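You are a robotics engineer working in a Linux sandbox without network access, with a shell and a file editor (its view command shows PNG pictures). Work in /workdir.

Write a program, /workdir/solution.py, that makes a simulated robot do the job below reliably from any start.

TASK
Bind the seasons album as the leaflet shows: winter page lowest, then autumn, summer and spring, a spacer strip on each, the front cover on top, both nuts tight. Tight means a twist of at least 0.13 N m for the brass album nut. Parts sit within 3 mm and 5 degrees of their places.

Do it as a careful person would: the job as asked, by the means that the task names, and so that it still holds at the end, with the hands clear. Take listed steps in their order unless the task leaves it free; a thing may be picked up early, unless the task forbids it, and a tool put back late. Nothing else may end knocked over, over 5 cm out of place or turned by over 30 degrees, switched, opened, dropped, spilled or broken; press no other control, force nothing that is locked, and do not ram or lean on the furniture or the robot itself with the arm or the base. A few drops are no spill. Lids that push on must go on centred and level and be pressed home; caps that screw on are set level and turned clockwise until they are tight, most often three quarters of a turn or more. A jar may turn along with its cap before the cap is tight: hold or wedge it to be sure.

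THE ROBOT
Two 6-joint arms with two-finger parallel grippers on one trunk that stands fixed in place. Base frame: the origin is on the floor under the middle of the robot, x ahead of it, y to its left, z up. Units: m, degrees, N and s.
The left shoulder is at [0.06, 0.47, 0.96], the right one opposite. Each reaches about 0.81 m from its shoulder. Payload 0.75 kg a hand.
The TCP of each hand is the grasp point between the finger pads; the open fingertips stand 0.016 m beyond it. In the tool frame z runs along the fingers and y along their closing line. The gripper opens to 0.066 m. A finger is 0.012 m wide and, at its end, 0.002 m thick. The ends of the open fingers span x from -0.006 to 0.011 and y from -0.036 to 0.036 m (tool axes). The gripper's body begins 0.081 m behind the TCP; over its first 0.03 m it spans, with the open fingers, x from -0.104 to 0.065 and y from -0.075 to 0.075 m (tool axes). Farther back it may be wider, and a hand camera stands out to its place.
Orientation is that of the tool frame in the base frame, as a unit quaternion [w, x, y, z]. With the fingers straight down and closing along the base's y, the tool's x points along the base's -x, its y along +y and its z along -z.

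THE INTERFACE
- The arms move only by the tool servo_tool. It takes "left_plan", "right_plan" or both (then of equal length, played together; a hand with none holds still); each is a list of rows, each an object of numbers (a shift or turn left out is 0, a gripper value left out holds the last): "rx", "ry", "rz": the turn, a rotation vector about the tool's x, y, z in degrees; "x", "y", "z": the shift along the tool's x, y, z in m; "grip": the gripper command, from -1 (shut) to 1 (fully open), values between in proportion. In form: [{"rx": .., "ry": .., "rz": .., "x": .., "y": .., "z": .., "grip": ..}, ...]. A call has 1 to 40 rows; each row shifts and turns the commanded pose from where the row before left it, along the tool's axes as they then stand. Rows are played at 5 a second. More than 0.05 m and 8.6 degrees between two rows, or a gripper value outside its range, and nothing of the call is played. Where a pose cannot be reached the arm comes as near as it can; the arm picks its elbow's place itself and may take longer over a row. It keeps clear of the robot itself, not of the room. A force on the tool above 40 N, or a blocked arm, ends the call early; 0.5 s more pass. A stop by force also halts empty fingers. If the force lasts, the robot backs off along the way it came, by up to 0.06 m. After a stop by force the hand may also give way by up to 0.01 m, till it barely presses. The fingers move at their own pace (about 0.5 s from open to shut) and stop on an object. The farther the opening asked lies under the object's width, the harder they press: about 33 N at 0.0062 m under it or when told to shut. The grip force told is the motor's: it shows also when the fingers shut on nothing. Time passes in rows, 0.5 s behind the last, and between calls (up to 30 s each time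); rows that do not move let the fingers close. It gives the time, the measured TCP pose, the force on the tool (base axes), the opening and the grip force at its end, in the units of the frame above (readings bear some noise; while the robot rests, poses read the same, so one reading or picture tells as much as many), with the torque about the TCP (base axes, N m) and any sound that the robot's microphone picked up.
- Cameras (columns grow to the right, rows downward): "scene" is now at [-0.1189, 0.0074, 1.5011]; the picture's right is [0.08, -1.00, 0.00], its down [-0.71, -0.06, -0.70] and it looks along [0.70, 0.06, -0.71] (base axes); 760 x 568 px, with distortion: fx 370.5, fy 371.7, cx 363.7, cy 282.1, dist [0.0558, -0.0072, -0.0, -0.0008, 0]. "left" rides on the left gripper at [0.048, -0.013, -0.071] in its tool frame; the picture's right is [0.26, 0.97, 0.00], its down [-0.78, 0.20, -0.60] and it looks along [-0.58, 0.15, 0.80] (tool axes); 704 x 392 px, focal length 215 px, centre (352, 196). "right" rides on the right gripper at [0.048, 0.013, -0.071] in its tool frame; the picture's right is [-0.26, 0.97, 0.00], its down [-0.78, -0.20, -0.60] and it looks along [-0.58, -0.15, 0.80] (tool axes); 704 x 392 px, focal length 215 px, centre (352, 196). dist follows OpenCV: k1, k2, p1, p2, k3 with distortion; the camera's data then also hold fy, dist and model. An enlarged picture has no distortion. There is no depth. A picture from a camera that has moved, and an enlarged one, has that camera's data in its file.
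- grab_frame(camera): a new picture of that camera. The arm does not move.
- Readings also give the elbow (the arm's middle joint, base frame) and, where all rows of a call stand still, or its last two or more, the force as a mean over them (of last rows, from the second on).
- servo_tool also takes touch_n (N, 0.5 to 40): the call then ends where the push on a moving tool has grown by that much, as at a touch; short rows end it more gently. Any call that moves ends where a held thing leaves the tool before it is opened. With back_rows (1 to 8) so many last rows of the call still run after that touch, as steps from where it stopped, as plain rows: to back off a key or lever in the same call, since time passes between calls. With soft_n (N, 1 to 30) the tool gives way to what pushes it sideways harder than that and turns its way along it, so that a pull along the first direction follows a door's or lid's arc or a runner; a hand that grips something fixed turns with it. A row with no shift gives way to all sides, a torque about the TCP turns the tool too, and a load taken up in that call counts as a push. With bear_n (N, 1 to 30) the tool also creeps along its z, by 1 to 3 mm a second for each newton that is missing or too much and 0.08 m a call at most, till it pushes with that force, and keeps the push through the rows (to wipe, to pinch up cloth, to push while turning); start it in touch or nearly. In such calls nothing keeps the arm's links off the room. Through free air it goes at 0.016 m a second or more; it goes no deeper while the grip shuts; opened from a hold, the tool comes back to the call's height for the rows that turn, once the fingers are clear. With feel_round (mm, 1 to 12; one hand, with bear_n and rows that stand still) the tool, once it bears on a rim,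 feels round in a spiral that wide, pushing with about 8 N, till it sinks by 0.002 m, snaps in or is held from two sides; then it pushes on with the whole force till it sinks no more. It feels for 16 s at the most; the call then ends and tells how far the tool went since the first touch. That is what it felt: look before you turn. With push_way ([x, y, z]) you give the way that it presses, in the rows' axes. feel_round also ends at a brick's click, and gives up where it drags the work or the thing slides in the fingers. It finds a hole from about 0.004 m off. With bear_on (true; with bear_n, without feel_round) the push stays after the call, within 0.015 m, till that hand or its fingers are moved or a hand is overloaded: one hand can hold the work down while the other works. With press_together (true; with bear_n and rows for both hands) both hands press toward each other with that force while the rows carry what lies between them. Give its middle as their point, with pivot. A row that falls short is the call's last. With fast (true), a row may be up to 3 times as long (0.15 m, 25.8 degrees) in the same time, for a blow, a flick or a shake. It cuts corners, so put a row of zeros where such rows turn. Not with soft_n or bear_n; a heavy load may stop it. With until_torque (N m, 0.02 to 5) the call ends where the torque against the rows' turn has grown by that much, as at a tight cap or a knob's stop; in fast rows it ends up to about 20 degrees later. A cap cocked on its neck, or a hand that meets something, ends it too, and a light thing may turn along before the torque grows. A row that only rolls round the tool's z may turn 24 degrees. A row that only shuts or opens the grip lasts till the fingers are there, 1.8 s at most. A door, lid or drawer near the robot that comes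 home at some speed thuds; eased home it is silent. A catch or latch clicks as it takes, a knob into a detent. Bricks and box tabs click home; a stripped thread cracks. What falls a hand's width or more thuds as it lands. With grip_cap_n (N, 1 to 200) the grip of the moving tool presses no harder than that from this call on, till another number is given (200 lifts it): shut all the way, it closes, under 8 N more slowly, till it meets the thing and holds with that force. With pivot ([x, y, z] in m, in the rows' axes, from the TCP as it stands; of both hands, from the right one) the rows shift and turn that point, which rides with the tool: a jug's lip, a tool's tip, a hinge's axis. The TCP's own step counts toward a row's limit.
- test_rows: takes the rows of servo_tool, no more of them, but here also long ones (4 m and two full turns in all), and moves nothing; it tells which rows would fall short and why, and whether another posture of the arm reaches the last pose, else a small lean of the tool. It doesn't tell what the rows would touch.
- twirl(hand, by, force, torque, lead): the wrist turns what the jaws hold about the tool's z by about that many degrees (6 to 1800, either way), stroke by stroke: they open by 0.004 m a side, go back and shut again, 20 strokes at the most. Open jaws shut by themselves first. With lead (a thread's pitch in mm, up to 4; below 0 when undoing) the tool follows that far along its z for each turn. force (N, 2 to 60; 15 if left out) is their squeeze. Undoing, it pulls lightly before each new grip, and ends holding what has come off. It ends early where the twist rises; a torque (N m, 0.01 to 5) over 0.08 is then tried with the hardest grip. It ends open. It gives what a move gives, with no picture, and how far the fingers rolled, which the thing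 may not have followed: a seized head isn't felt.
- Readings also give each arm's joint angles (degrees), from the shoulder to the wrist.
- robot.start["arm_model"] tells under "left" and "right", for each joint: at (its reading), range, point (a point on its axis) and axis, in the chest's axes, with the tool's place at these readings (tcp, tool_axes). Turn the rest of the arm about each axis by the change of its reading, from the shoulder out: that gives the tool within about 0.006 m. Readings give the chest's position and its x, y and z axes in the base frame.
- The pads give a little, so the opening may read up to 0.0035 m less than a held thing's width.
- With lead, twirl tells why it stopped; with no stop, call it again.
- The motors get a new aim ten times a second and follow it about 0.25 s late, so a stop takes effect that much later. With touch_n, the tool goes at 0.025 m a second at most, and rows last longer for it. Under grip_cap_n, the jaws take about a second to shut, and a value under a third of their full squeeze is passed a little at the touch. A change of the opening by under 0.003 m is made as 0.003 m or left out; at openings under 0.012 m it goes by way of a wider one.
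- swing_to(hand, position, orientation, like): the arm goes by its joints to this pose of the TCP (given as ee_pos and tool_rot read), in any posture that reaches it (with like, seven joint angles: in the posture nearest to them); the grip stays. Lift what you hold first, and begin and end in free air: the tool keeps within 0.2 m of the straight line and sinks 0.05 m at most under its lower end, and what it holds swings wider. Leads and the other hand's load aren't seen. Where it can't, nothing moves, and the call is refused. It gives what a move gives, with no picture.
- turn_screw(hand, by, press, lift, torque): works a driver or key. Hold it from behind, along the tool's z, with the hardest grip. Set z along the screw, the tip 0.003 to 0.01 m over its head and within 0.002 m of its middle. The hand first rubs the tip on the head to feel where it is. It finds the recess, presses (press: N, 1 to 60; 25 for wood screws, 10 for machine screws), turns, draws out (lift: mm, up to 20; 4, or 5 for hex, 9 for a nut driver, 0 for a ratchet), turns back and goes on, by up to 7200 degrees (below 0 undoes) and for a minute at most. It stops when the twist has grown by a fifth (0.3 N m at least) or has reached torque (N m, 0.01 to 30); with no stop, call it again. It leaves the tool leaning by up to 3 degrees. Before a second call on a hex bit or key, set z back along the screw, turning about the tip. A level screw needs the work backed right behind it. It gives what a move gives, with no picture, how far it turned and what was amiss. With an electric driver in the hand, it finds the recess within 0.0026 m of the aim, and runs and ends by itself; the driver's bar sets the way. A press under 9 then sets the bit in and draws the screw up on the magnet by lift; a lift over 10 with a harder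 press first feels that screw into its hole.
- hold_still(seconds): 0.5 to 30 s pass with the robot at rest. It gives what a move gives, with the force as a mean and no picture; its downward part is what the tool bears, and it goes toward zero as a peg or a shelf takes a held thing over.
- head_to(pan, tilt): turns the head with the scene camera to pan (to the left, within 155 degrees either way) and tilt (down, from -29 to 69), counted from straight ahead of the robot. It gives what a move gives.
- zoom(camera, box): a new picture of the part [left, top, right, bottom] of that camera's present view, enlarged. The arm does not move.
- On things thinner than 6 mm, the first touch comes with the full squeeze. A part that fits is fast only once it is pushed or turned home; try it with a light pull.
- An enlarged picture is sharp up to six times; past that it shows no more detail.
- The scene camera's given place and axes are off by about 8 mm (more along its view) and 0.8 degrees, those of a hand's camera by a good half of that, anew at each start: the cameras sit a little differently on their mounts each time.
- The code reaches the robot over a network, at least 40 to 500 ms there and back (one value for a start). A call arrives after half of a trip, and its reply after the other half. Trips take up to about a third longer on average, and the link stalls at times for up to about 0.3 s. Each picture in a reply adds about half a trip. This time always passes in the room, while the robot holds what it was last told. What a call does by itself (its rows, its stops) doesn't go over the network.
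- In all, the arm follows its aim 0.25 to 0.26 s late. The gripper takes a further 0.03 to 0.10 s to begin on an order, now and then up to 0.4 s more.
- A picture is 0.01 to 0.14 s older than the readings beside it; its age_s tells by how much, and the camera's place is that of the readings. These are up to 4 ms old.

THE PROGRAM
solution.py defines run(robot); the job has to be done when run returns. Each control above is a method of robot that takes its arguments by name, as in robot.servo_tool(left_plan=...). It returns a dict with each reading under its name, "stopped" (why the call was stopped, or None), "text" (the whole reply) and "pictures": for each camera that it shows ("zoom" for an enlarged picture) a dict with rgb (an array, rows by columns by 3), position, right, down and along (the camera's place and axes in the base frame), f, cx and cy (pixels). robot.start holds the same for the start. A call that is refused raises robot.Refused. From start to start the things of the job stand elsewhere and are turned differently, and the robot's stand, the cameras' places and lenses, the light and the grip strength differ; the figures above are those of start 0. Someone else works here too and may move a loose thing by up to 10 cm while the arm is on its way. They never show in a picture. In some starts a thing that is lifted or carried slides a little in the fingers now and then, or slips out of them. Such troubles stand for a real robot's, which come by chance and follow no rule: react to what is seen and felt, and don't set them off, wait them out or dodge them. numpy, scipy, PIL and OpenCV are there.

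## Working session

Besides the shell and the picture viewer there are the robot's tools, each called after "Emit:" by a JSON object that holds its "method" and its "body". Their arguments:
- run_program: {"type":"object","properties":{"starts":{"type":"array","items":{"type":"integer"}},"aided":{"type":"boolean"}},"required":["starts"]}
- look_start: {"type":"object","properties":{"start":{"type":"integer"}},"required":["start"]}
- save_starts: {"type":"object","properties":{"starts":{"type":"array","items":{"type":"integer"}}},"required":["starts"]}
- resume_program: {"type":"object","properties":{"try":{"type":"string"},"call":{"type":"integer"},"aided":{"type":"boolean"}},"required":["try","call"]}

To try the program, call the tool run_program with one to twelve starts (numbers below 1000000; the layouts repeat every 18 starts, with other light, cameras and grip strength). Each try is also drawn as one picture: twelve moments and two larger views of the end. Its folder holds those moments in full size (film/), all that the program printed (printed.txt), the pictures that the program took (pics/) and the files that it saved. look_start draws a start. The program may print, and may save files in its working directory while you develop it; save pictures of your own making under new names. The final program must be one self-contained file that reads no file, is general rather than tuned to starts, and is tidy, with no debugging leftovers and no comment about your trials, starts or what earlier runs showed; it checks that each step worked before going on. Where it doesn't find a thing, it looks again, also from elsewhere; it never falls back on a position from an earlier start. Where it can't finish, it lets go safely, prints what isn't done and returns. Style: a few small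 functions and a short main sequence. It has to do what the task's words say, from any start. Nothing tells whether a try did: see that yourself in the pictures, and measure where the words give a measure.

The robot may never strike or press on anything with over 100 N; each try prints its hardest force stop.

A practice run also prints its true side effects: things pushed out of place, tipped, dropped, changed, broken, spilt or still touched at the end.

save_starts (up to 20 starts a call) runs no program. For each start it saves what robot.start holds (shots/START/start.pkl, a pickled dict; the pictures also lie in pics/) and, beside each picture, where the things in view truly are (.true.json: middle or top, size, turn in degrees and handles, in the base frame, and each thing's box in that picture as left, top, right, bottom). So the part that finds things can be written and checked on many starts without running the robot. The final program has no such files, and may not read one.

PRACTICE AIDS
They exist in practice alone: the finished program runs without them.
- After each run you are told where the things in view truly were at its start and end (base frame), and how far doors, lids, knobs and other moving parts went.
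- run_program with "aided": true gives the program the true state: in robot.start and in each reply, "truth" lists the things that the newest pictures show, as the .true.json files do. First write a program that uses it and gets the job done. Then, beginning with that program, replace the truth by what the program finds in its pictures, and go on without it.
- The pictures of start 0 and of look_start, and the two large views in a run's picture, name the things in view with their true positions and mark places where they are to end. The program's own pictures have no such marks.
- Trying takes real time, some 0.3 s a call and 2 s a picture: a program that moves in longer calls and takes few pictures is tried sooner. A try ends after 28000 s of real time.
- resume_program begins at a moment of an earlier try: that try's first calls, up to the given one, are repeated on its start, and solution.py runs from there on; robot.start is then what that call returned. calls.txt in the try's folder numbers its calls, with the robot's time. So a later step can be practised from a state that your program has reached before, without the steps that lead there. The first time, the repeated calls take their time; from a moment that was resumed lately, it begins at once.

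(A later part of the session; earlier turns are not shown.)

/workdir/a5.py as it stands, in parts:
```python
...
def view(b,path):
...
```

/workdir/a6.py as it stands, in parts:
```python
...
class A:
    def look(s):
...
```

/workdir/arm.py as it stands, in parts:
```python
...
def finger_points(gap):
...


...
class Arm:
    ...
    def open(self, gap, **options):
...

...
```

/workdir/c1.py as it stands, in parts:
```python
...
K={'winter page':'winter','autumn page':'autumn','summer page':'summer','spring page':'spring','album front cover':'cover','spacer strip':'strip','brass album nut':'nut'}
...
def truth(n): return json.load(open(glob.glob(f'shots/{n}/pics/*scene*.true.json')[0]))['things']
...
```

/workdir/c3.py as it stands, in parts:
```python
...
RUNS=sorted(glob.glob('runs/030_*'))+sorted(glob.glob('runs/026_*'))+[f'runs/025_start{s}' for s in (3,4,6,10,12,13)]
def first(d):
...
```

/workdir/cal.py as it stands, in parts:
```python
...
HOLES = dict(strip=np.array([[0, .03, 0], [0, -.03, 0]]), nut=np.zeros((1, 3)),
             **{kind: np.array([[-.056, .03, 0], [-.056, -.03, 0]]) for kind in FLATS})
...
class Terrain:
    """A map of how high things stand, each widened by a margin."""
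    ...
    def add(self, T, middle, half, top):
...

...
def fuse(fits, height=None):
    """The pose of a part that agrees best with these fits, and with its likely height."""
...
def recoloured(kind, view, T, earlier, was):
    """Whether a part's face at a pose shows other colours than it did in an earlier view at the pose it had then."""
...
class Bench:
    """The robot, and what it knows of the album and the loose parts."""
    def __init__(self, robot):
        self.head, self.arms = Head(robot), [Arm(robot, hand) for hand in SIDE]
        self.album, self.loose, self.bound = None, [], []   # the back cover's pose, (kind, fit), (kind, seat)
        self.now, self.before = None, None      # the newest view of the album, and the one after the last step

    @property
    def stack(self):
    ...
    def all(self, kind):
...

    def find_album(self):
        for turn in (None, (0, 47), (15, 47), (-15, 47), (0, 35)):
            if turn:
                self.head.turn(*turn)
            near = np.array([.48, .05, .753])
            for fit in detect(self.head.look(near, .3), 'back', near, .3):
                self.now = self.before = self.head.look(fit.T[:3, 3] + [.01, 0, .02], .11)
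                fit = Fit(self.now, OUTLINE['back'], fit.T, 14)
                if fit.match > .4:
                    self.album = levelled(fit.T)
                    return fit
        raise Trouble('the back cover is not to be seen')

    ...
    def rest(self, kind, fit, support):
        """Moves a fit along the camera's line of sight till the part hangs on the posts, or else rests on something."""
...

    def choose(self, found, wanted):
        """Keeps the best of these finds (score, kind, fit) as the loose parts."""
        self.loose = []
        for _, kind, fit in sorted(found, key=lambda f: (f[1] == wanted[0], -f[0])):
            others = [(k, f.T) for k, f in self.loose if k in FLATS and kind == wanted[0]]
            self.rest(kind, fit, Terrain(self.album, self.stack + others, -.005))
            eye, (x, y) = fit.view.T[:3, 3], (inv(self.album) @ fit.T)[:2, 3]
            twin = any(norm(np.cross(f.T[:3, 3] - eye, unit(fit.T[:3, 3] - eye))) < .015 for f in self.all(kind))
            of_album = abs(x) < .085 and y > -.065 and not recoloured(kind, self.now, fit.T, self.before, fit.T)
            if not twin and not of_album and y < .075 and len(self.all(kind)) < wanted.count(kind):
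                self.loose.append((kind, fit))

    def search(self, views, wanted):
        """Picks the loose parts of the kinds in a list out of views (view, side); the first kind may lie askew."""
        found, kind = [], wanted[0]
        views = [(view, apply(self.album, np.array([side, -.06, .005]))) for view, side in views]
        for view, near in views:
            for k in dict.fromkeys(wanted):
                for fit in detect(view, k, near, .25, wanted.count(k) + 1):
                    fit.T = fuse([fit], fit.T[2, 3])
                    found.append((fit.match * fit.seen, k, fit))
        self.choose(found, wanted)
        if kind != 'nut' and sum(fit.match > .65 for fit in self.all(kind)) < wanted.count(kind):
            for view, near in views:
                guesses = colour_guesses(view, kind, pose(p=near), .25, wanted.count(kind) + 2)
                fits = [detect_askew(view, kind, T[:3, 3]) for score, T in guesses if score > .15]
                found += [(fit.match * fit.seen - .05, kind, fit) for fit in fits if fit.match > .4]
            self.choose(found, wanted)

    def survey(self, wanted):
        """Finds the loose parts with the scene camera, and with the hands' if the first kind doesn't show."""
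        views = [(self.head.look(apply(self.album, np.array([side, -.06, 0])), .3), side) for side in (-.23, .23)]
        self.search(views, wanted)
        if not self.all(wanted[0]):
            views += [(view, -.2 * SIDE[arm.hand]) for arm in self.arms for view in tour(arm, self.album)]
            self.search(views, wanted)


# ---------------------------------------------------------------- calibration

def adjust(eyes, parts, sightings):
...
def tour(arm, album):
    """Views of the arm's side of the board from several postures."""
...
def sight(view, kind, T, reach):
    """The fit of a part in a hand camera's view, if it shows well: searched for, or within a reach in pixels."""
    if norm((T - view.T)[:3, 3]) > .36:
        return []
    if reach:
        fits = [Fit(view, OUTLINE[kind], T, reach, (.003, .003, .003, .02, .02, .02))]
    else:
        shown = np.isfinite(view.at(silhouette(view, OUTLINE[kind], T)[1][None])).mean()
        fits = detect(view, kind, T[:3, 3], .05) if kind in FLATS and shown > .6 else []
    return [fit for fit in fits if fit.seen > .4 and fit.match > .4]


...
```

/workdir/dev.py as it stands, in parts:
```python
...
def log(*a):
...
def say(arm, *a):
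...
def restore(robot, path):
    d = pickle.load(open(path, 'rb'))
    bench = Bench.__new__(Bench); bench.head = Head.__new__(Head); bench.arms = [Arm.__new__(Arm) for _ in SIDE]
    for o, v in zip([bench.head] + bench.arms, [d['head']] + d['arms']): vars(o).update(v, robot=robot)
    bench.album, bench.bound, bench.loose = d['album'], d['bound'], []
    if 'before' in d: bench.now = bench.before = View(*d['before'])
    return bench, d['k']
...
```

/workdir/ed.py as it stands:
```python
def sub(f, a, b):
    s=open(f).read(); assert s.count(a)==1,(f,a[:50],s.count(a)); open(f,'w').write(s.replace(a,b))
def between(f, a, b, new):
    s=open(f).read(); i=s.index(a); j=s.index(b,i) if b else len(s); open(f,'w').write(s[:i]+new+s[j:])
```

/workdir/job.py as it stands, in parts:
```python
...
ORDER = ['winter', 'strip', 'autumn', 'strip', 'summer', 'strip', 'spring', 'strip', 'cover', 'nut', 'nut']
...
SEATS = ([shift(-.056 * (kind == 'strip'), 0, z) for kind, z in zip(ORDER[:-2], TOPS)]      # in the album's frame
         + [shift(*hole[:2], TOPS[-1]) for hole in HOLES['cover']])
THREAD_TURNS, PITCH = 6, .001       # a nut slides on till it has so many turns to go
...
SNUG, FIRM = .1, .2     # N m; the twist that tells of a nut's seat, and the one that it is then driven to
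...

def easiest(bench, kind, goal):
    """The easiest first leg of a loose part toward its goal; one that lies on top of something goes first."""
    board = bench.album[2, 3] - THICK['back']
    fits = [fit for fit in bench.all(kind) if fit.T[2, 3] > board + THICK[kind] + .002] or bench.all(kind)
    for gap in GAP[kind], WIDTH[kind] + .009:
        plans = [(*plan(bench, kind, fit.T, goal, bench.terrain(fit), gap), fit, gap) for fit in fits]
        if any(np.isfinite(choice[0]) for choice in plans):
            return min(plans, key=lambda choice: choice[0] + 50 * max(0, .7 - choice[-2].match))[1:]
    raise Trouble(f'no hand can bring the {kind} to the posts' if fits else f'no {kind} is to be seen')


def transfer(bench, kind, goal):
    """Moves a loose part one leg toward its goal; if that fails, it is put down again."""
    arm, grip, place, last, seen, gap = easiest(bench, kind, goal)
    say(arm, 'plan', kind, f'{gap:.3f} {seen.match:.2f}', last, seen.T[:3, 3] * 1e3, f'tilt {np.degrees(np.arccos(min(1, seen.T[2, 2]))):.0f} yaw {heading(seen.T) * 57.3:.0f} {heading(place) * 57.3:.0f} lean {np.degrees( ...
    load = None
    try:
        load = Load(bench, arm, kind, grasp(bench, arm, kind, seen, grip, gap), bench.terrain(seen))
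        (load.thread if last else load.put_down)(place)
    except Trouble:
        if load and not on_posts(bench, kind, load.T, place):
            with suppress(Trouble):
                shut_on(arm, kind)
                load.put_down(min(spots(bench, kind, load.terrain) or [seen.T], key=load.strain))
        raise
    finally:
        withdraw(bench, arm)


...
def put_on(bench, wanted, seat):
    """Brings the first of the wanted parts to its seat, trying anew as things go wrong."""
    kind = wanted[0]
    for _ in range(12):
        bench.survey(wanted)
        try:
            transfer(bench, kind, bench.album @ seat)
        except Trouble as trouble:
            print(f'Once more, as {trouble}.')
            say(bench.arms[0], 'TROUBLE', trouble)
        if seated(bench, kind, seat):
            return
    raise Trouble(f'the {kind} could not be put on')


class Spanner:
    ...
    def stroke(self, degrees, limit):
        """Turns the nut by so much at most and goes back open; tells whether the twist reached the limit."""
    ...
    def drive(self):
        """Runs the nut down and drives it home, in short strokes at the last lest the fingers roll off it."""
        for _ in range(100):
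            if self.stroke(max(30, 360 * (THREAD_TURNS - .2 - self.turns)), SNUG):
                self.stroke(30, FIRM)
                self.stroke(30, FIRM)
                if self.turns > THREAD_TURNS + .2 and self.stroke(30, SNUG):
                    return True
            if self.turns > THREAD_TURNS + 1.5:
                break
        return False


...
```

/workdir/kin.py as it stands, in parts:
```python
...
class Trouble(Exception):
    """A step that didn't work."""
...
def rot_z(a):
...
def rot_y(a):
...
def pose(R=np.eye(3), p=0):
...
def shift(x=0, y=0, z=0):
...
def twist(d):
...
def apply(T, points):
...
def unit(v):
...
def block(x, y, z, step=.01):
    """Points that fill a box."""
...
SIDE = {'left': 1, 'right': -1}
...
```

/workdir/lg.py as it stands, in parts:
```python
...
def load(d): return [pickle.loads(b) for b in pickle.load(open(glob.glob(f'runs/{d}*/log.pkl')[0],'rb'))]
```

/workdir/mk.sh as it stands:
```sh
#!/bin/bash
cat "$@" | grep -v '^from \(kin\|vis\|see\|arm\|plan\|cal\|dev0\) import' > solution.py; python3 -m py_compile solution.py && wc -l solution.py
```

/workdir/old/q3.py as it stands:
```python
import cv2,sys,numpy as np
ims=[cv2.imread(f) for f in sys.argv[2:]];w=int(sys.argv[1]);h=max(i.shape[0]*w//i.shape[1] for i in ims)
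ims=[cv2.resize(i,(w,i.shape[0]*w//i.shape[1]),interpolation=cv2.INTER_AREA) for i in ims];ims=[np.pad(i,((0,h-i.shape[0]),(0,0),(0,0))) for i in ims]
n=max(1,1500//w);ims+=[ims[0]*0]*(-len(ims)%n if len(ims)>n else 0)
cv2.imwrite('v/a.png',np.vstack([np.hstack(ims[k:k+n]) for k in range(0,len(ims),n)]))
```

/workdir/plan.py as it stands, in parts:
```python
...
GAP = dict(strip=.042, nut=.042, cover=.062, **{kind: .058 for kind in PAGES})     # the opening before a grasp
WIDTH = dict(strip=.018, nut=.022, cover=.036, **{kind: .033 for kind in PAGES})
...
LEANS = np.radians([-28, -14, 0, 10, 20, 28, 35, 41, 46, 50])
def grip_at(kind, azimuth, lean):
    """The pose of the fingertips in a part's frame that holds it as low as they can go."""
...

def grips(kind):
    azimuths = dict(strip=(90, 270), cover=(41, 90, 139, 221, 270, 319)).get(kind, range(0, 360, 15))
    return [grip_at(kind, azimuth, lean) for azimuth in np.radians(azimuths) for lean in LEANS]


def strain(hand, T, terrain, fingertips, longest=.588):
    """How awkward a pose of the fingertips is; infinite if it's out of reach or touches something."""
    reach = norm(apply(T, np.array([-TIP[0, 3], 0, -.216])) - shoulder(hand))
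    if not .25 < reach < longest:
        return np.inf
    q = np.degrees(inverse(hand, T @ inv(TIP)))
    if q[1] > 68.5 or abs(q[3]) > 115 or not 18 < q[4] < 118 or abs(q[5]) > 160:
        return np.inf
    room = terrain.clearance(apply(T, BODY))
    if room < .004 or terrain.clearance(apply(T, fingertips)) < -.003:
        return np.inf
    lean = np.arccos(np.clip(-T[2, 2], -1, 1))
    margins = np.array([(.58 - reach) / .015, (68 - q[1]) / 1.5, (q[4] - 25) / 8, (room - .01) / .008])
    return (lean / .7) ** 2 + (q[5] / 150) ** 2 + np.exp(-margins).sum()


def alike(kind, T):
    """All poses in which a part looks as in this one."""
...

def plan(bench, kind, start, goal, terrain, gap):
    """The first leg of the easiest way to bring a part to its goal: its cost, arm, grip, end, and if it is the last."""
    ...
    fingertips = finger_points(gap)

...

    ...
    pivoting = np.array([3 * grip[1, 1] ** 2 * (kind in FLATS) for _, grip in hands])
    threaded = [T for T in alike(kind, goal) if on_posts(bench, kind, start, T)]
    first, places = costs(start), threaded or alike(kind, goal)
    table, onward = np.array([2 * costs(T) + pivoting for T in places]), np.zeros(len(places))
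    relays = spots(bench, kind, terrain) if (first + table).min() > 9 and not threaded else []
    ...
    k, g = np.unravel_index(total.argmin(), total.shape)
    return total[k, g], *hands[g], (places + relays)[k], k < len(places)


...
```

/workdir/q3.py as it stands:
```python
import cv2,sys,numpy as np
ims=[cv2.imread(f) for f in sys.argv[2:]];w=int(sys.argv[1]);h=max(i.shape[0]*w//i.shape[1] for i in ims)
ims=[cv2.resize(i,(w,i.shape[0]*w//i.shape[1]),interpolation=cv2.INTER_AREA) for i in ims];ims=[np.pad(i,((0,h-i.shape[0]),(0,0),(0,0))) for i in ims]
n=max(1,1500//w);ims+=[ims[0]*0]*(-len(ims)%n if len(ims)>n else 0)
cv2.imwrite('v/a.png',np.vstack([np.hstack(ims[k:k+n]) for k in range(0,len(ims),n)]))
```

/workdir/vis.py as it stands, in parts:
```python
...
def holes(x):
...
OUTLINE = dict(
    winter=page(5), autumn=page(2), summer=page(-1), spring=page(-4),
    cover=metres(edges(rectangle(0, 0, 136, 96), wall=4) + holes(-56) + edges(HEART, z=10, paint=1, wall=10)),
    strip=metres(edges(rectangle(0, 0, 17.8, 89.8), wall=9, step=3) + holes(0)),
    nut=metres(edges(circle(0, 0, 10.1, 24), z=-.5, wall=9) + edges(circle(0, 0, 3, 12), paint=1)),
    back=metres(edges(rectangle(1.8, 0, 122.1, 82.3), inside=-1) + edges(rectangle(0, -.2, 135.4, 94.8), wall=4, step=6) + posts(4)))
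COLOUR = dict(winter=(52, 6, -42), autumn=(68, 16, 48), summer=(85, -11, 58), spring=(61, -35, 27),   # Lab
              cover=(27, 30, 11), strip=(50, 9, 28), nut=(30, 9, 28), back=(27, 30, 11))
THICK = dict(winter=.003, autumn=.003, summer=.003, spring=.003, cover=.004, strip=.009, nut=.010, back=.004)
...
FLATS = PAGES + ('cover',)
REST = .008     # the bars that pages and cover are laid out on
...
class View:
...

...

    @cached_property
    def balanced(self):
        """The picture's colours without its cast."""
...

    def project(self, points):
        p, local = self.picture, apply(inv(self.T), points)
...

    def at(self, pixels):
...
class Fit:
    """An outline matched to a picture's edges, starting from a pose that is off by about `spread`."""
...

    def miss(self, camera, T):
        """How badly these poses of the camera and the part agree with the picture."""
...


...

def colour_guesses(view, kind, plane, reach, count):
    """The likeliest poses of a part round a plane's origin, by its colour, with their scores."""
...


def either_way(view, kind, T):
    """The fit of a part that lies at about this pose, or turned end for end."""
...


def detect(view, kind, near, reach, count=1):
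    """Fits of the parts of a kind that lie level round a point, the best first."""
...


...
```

```bash
cd /workdir && cp vis.py old/vis_026.py && cp cal.py old/cal_026.py && python3 - <<'E'
from ed import *
sub('vis.py','''COLOUR = dict(winter=(52, 6, -42), autumn=(68, 16, 48), summer=(85, -11, 58), spring=(61, -35, 27),   # Lab
              cover=(27, 30, 11), strip=(50, 9, 28), nut=(30, 9, 28), back=(27, 30, 11))''',
'''COLOUR = dict(winter=(66, 1, -31), autumn=(67, 14, 42), summer=(85, -9, 42), spring=(65, -35, 27),    # Lab
              cover=(29, 30, 10), strip=(54, 8, 29), nut=(24, 8, 28), back=(25, 25, 9))''')
between('vis.py','    @cached_property','    def project','''    def balanced(self, points, gamma):
        """The colours at these points without the picture's cast, with its middle tones shifted by a gamma."""
        rgb = cv2.remap(self.rgb, self.project(points).astype('f4'), None, cv2.INTER_LINEAR)
        return cv2.cvtColor(np.clip((rgb / self.white) ** gamma * .86, 0, 1), cv2.COLOR_RGB2Lab)

    @cached_property
    def white(self):
        return np.percentile(self.rgb.reshape(-1, 3), 95, 0).astype('f4')

''')
between('vis.py','def colour_guesses','def either_way','''def likeness(lab, kind):
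    """How much these colours look like a part's, from 0 to 1."""
    hue, chroma = unit(np.array(COLOUR[kind][1:])), norm(COLOUR[kind][1:])
    off = (lab - COLOUR[kind]) @ np.array([[1 / 14, 0, 0], [0, *hue / (.3 * chroma)], [0, -hue[1] / 8, hue[0] / 8]]).T
    return cv2.blur(np.exp(-.5 * (off ** 2).sum(2)).astype('f4'), (2, 2))


def colour_guesses(view, kind, plane, reach, count, gammas=(.7, 1, 1.4)):
    """The likeliest poses of a part within a reach (x, y) of a plane's origin, by its colour, with their scores."""
    cell = .002
    x, y = np.meshgrid(*[np.arange(-r - .08, r + .08, cell) for r in reach], indexing='ij')
    grid = np.dstack([x, y, 0 * x])
    maps = np.dstack([likeness(view.balanced(apply(plane, grid), gamma), kind) for gamma in gammas])
    rim = OUTLINE[kind] if kind == 'back' else OUTLINE[kind][OUTLINE[kind][:, 10] > 0]
    rim = rim[rim[:, 9] == 0]
    turns, scores = np.radians(np.arange(0, 1 if kind == 'nut' else 180, 5)), []
    for turn in turns:
        kernel = np.zeros((101, 101), 'f4')
        for depth in (.0035, -.005):
            i = np.round((rim[:, :3] + depth * rim[:, 6:9]) @ rot_z(turn).T / cell).astype(int) + 50
            np.add.at(kernel, (i[:, 0], i[:, 1]), np.sign(depth) / len(rim))
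        scores.append(np.atleast_3d(cv2.filter2D(maps, -1, kernel, borderType=cv2.BORDER_CONSTANT)).max(2))
    best, turn = np.max(scores, 0) * (abs(grid[..., :2]) < reach).all(2), turns[np.argmax(scores, 0)]
    for _ in range(count):
        i = np.unravel_index(best.argmax(), best.shape)
        yield best[i], plane @ pose(rot_z(turn[i]), grid[i])
        best[norm(grid - grid[i], axis=2) < .02] = 0


''')
E
cat > c4.py <<'E'
from c3 import *
import sys
np.set_printoptions(precision=2)
G=eval(sys.argv[1]);T_={};F={};t0=time.time()
for d in RUNS:
    n,b,V,parts=first(d)
    for v,side in [(V[0],None),(V[2],-.23),(V[3],.23)]:
        for k in (dict.fromkeys(ORDER) if side else ['back']):
            P=[T for kk,T in parts if kk==k] if side else [b.album]
            plane,reach=(b.album@shift(side,-.07,.005),(.25,.15)) if side else (pose(p=[.48,.05,.753]),(.3,.3))
            got=set()
            for r,(s,T) in enumerate(colour_guesses(v,k,plane,reach,ORDER.count(k)+5,G)):
                if s<.15: break
                f=either_way(v,k,T);dd=[norm(np.cross(unit(f.T[:3,3]-v.T[:3,3]),p[:3,3]-v.T[:3,3])) for p in P];j=np.argmin(dd)
                if dd[j]<(.012 if side else .02):
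                    if j not in got: T_.setdefault(k,[]).append((round(s*f.match,2),round(float(s),2),round(f.match,2),r-len(got),n))
                    got.add(j)
                else: F.setdefault(k,[]).append((round(s*f.match,2),round(float(s),2),round(f.match,2),n,*((inv(b.album)@f.T)[:2,3]*1e3).round().tolist()))
            for j,p in enumerate(P):
                if j not in got and (not side or abs((inv(b.album)@p)[0,3]-side)<.23): print('MISS',n,k,side)
print(time.time()-t0)
fl=lambda L:[tuple(float(x) if not isinstance(x,int) else x for x in t) for t in L]
for k in T_:
    print(k,'true worst',fl(sorted(T_[k])[:3]),'max rank',max(t[3] for t in T_[k]));print('    false best',fl(sorted(F.get(k,[]))[::-1][:3]),'by match',fl(sorted(F.get(k,[]),key=lambda t:-t[2])[:2]))
E
(OMP_NUM_THREADS=1 python3 c4.py '(1,)' > o0.txt 2>&1 &  OMP_NUM_THREADS=1 python3 c4.py '(.7,1,1.4)' > o1.txt 2>&1; wait); cat o0.txt o1.txt
```

```text
MISS 111 strip 0.23
MISS 111 strip 0.23
MISS 111 strip 0.23
MISS 149 strip 0.23
MISS 153 strip 0.23
MISS 153 strip 0.23
76.33830547332764
back true worst [(0.28, 0.37, 0.75, 0, 153), (0.3, 0.42, 0.72, 0, 138), (0.35, 0.5, 0.7, 0, 159)] max rank 0
    false best [(0.13, 0.39, 0.32, 12, 21.0, -3.0), (0.12, 0.43, 0.28, 111, -170.0, -111.0), (0.12, 0.43, 0.26, 11, -170.0, -110.0)] by match [(0.13, 0.39, 0.32, 12, 21.0, -3.0), (0.12, 0.42, 0.3, 3, -170.0, -111.0)]
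winter true worst [(0.27, 0.36, 0.77, 0, 6), (0.29, 0.36, 0.81, 0, 111), (0.3, 0.45, 0.68, 0, 107)] max rank 1
    false best [(0.11, 0.4, 0.27, 101, -315.0, -106.0), (0.1, 0.43, 0.24, 122, -316.0, -105.0), (0.1, 0.41, 0.25, 159, -312.0, -110.0)] by match [(0.11, 0.4, 0.27, 101, -315.0, -106.0), (0.09, 0.34, 0.27, 125, -313.0, -109.0)]
autumn true worst [(0.31, 0.4, 0.77, 1, 111), (0.32, 0.49, 0.66, 0, 107), (0.36, 0.51, 0.71, 0, 6)] max rank 1
    false best [(0.12, 0.46, 0.26, 13, -156.0, 13.0), (0.11, 0.47, 0.24, 4, -150.0, 2.0), (0.11, 0.45, 0.24, 3, -149.0, -1.0)] by match [(0.07, 0.16, 0.42, 0, 190.0, 4.0), (0.07, 0.17, 0.41, 0, 245.0, 3.0)]
summer true worst [(0.41, 0.58, 0.72, 0, 111), (0.42, 0.73, 0.58, 0, 107), (0.46, 0.62, 0.73, 0, 10)] max rank 0
    false best [(0.13, 0.55, 0.23, 13, -315.0, 2.0), (0.13, 0.54, 0.24, 4, -317.0, 7.0), (0.13, 0.54, 0.23, 1, -315.0, 3.0)] by match [(0.04, 0.15, 0.28, 13, 358.0, -20.0), (0.04, 0.17, 0.27, 8, 358.0, -19.0)]
cover true worst [(0.47, 0.62, 0.76, 1, 159), (0.48, 0.57, 0.84, 1, 138), (0.52, 0.65, 0.8, 1, 101)] max rank 1
    false best [(0.4, 0.82, 0.49, 6, 0.0, -1.0), (0.39, 0.8, 0.49, 15, 0.0, -1.0), (0.39, 0.79, 0.49, 15, 0.0, -1.0)] by match [(0.28, 0.56, 0.51, 114, -0.0, -2.0), (0.36, 0.69, 0.51, 114, -0.0, -1.0)]
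strip true worst [(0.14, 0.37, 0.38, 1, 107), (0.19, 0.3, 0.62, 6, 149), (0.2, 0.33, 0.62, 0, 153)] max rank 6
    false best [(0.27, 0.63, 0.42, 111, -147.0, -166.0), (0.26, 0.63, 0.41, 111, -178.0, -166.0), (0.26, 0.53, 0.49, 9, 134.0, -18.0)] by match [(0.19, 0.37, 0.52, 14, 189.0, -18.0), (0.24, 0.47, 0.51, 122, 189.0, -17.0)]
spring true worst [(0.42, 0.59, 0.7, 0, 153), (0.44, 0.56, 0.79, 0, 111), (0.47, 0.65, 0.72, 0, 149)] max rank 0
    false best [(0.11, 0.41, 0.26, 7, 192.0, -109.0), (0.1, 0.45, 0.23, 4, 192.0, -109.0), (0.1, 0.43, 0.25, 12, 192.0, -110.0)] by match [(0.09, 0.35, 0.27, 111, 192.0, -109.0), (0.1, 0.36, 0.26, 107, 191.0, -109.0)]
nut true worst [(0.42, 0.64, 0.65, 0, 3), (0.44, 0.63, 0.69, 0, 107), (0.44, 0.66, 0.68, 0, 114)] max rank 0
    false best [(0.14, 0.45, 0.31, 6, 301.0, -35.0), (0.14, 0.44, 0.32, 8, 300.0, -37.0), (0.14, 0.4, 0.35, 4, 300.0, -37.0)] by match [(0.09, 0.22, 0.41, 159, 300.0, 30.0), (0.1, 0.26, 0.39, 15, 300.0, 30.0)]
MISS 111 strip 0.23
MISS 153 strip 0.23
191.92625069618225
back true worst [(0.3, 0.42, 0.72, 0, 138), (0.38, 0.51, 0.75, 0, 153), (0.4, 0.56, 0.7, 0, 159)] max rank 0
    false best [(0.13, 0.39, 0.32, 12, 21.0, -3.0), (0.12, 0.43, 0.28, 111, -170.0, -111.0), (0.12, 0.43, 0.26, 11, -170.0, -110.0)] by match [(0.13, 0.39, 0.32, 12, 21.0, -3.0), (0.1, 0.31, 0.31, 149, -174.0, -105.0)]
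winter true worst [(0.38, 0.49, 0.76, 0, 5), (0.38, 0.55, 0.69, 0, 143), (0.38, 0.55, 0.7, 0, 153)] max rank 0
    false best [(0.11, 0.41, 0.27, 101, -315.0, -106.0), (0.11, 0.39, 0.28, 138, -310.0, -113.0), (0.1, 0.39, 0.27, 15, -315.0, -107.0)] by match [(0.11, 0.39, 0.28, 138, -310.0, -113.0), (0.1, 0.34, 0.28, 143, -315.0, -108.0)]
autumn true worst [(0.36, 0.51, 0.71, 0, 6), (0.37, 0.56, 0.66, 0, 107), (0.39, 0.56, 0.7, 0, 138)] max rank 0
    false best [(0.12, 0.33, 0.35, 138, 244.0, 3.0), (0.12, 0.3, 0.39, 14, 190.0, 6.0), (0.12, 0.3, 0.38, 138, 190.0, 4.0)] by match [(0.07, 0.16, 0.42, 0, 190.0, 4.0), (0.07, 0.17, 0.41, 0, 245.0, 3.0)]
summer true worst [(0.42, 0.73, 0.58, 0, 107), (0.46, 0.74, 0.63, 0, 153), (0.47, 0.72, 0.66, 0, 143)] max rank 0
    false best [(0.13, 0.54, 0.24, 4, -317.0, 7.0), (0.13, 0.54, 0.23, 1, -315.0, 3.0), (0.12, 0.56, 0.22, 5, -315.0, 2.0)] by match [(0.06, 0.22, 0.28, 13, 358.0, -20.0), (0.06, 0.22, 0.27, 113, 355.0, -30.0)]
cover true worst [(0.47, 0.62, 0.76, 1, 159), (0.48, 0.57, 0.84, 1, 138), (0.52, 0.65, 0.8, 1, 101)] max rank 1
    false best [(0.4, 0.82, 0.49, 6, 0.0, -1.0), (0.39, 0.8, 0.49, 15, 0.0, -1.0), (0.39, 0.79, 0.49, 15, 0.0, -1.0)] by match [(0.3, 0.59, 0.51, 114, -0.0, -2.0), (0.36, 0.69, 0.51, 114, -0.0, -1.0)]
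strip true worst [(0.23, 0.39, 0.6, 3, 153), (0.25, 0.4, 0.62, 3, 153), (0.26, 0.41, 0.63, 2, 11)] max rank 6
    false best [(0.27, 0.63, 0.42, 111, -147.0, -166.0), (0.26, 0.63, 0.41, 111, -178.0, -166.0), (0.26, 0.61, 0.43, 8, -185.0, -163.0)] by match [(0.19, 0.37, 0.52, 14, 189.0, -18.0), (0.24, 0.47, 0.51, 122, 189.0, -17.0)]
spring true worst [(0.47, 0.67, 0.7, 0, 153), (0.49, 0.66, 0.74, 0, 138), (0.52, 0.72, 0.73, 0, 101)] max rank 0
    false best [(0.1, 0.45, 0.23, 4, 192.0, -109.0), (0.1, 0.42, 0.23, 3, 192.0, -110.0), (0.1, 0.41, 0.25, 15, 192.0, -108.0)] by match [(0.09, 0.35, 0.26, 111, 192.0, -109.0), (0.1, 0.38, 0.26, 11, 192.0, -109.0)]
nut true worst [(0.48, 0.68, 0.72, 0, 111), (0.48, 0.74, 0.66, 0, 3), (0.49, 0.68, 0.72, 0, 107)] max rank 0
    false best [(0.14, 0.45, 0.31, 6, 301.0, -35.0), (0.14, 0.44, 0.32, 8, 300.0, -37.0), (0.14, 0.4, 0.35, 4, 300.0, -37.0)] by match [(0.1, 0.26, 0.39, 15, 300.0, 30.0), (0.13, 0.35, 0.36, 15, 245.0, -38.0)]
```

```bash
cd /workdir && python3 - <<'E'
from ed import *
sub('vis.py','''    rim = OUTLINE[kind] if kind == 'back' else OUTLINE[kind][OUTLINE[kind][:, 10] > 0]
    rim = rim[rim[:, 9] == 0]
''','''    rim = OUTLINE[kind]
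    rim = rim[(rim[:, 9] == 0) & ((rim[:, 10] > 0) | (kind in ('back', 'strip')))]
''')
sub('c4.py',"dict.fromkeys(ORDER) if side else ['back']","['strip'] if side else []")
sub('c4.py',"ORDER.count(k)+5","30")
sub('c4.py',"'max rank',max(t[3] for t in T_[k])","'max rank',sorted(t[3] for t in T_[k])[-8:]")
E
(OMP_NUM_THREADS=1 python3 c4.py '(1,)' > o0.txt 2>&1 &  OMP_NUM_THREADS=1 python3 c4.py '(.7,1,1.4)' > o1.txt 2>&1; wait); cat o0.txt o1.txt; python3 q3.py 750 runs/030_start{153,111,138,107}/pics/006_zoom.png
```

```text
25.361736297607422
strip true worst [(0.17, 0.29, 0.6, 0, 153), (0.18, 0.27, 0.65, 0, 153), (0.19, 0.31, 0.61, 0, 111)] max rank [0, 0, 0, 0, 0, 0, 0, 0]
    false best [(0.19, 0.39, 0.5, 5, 135.0, -18.0), (0.19, 0.39, 0.49, 9, 134.0, -19.0), (0.19, 0.38, 0.49, 122, 134.0, -19.0)] by match [(0.15, 0.29, 0.52, 14, 189.0, -18.0), (0.18, 0.36, 0.51, 122, 189.0, -18.0)]
43.77694606781006
strip true worst [(0.23, 0.36, 0.65, 0, 153), (0.24, 0.32, 0.76, 0, 138), (0.24, 0.4, 0.6, 0, 153)] max rank [0, 0, 0, 0, 0, 0, 0, 0]
    false best [(0.24, 0.3, 0.78, 107, -229.0, 6.0), (0.2, 0.39, 0.51, 5, 135.0, -19.0), (0.19, 0.43, 0.44, 8, -185.0, -162.0)] by match [(0.24, 0.3, 0.78, 107, -229.0, 6.0), (0.18, 0.24, 0.75, 153, -230.0, 7.0)]
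```

View /workdir/v/a.png

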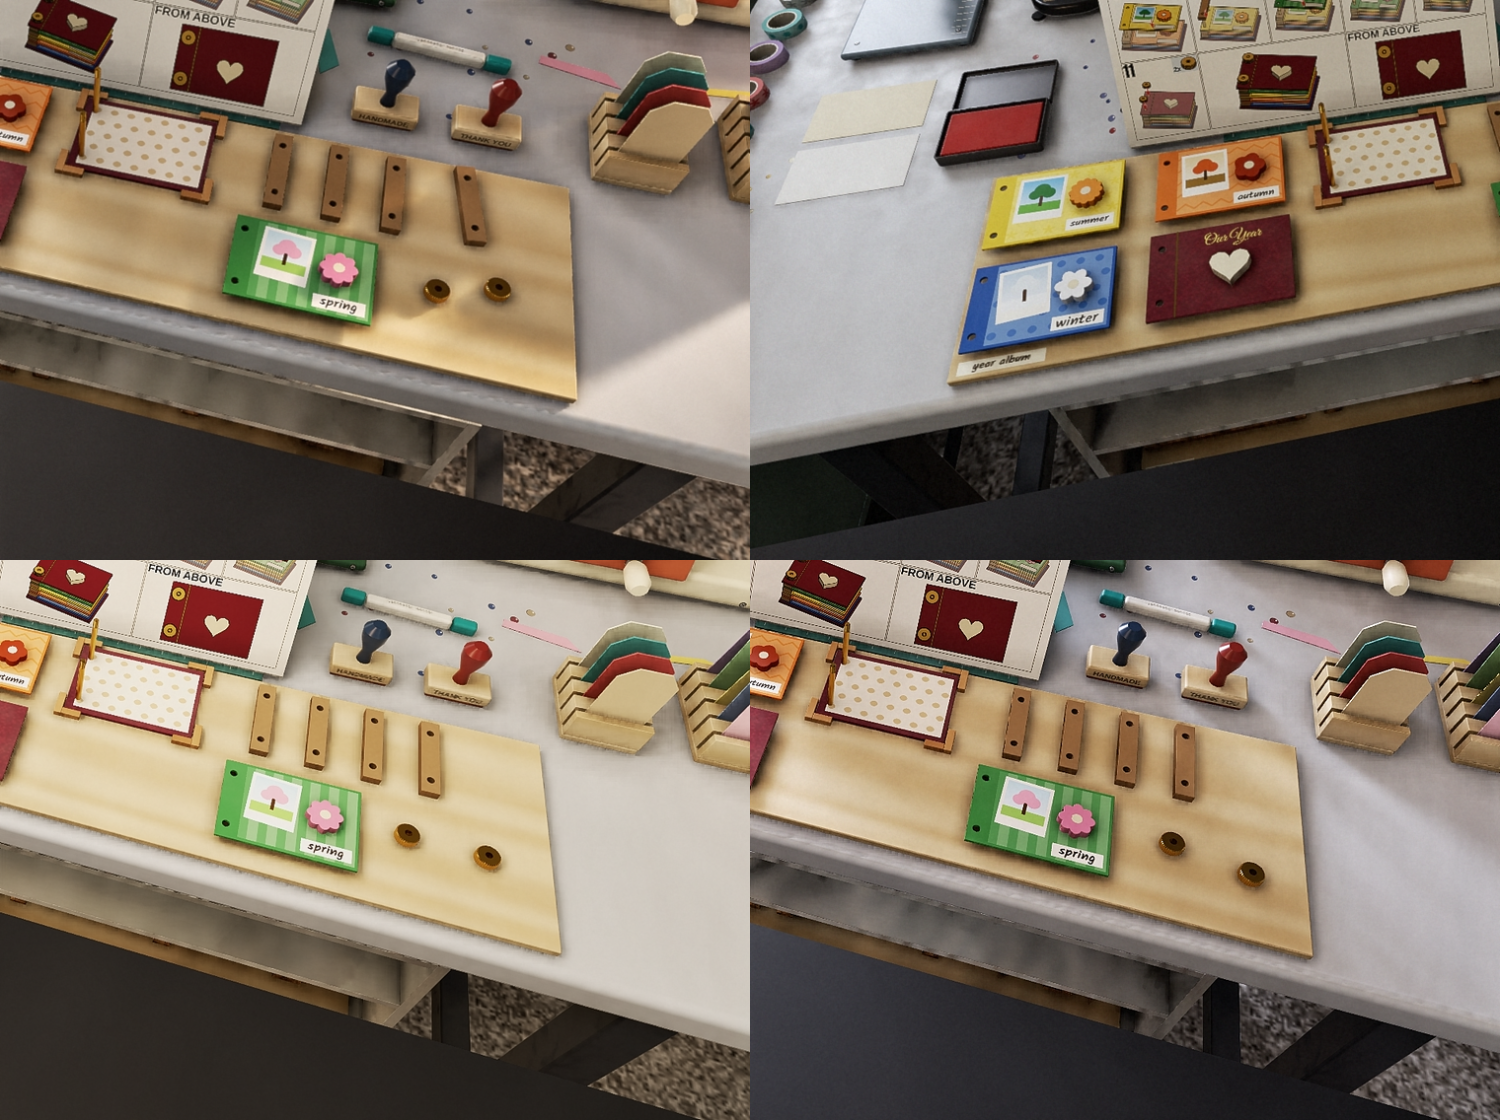

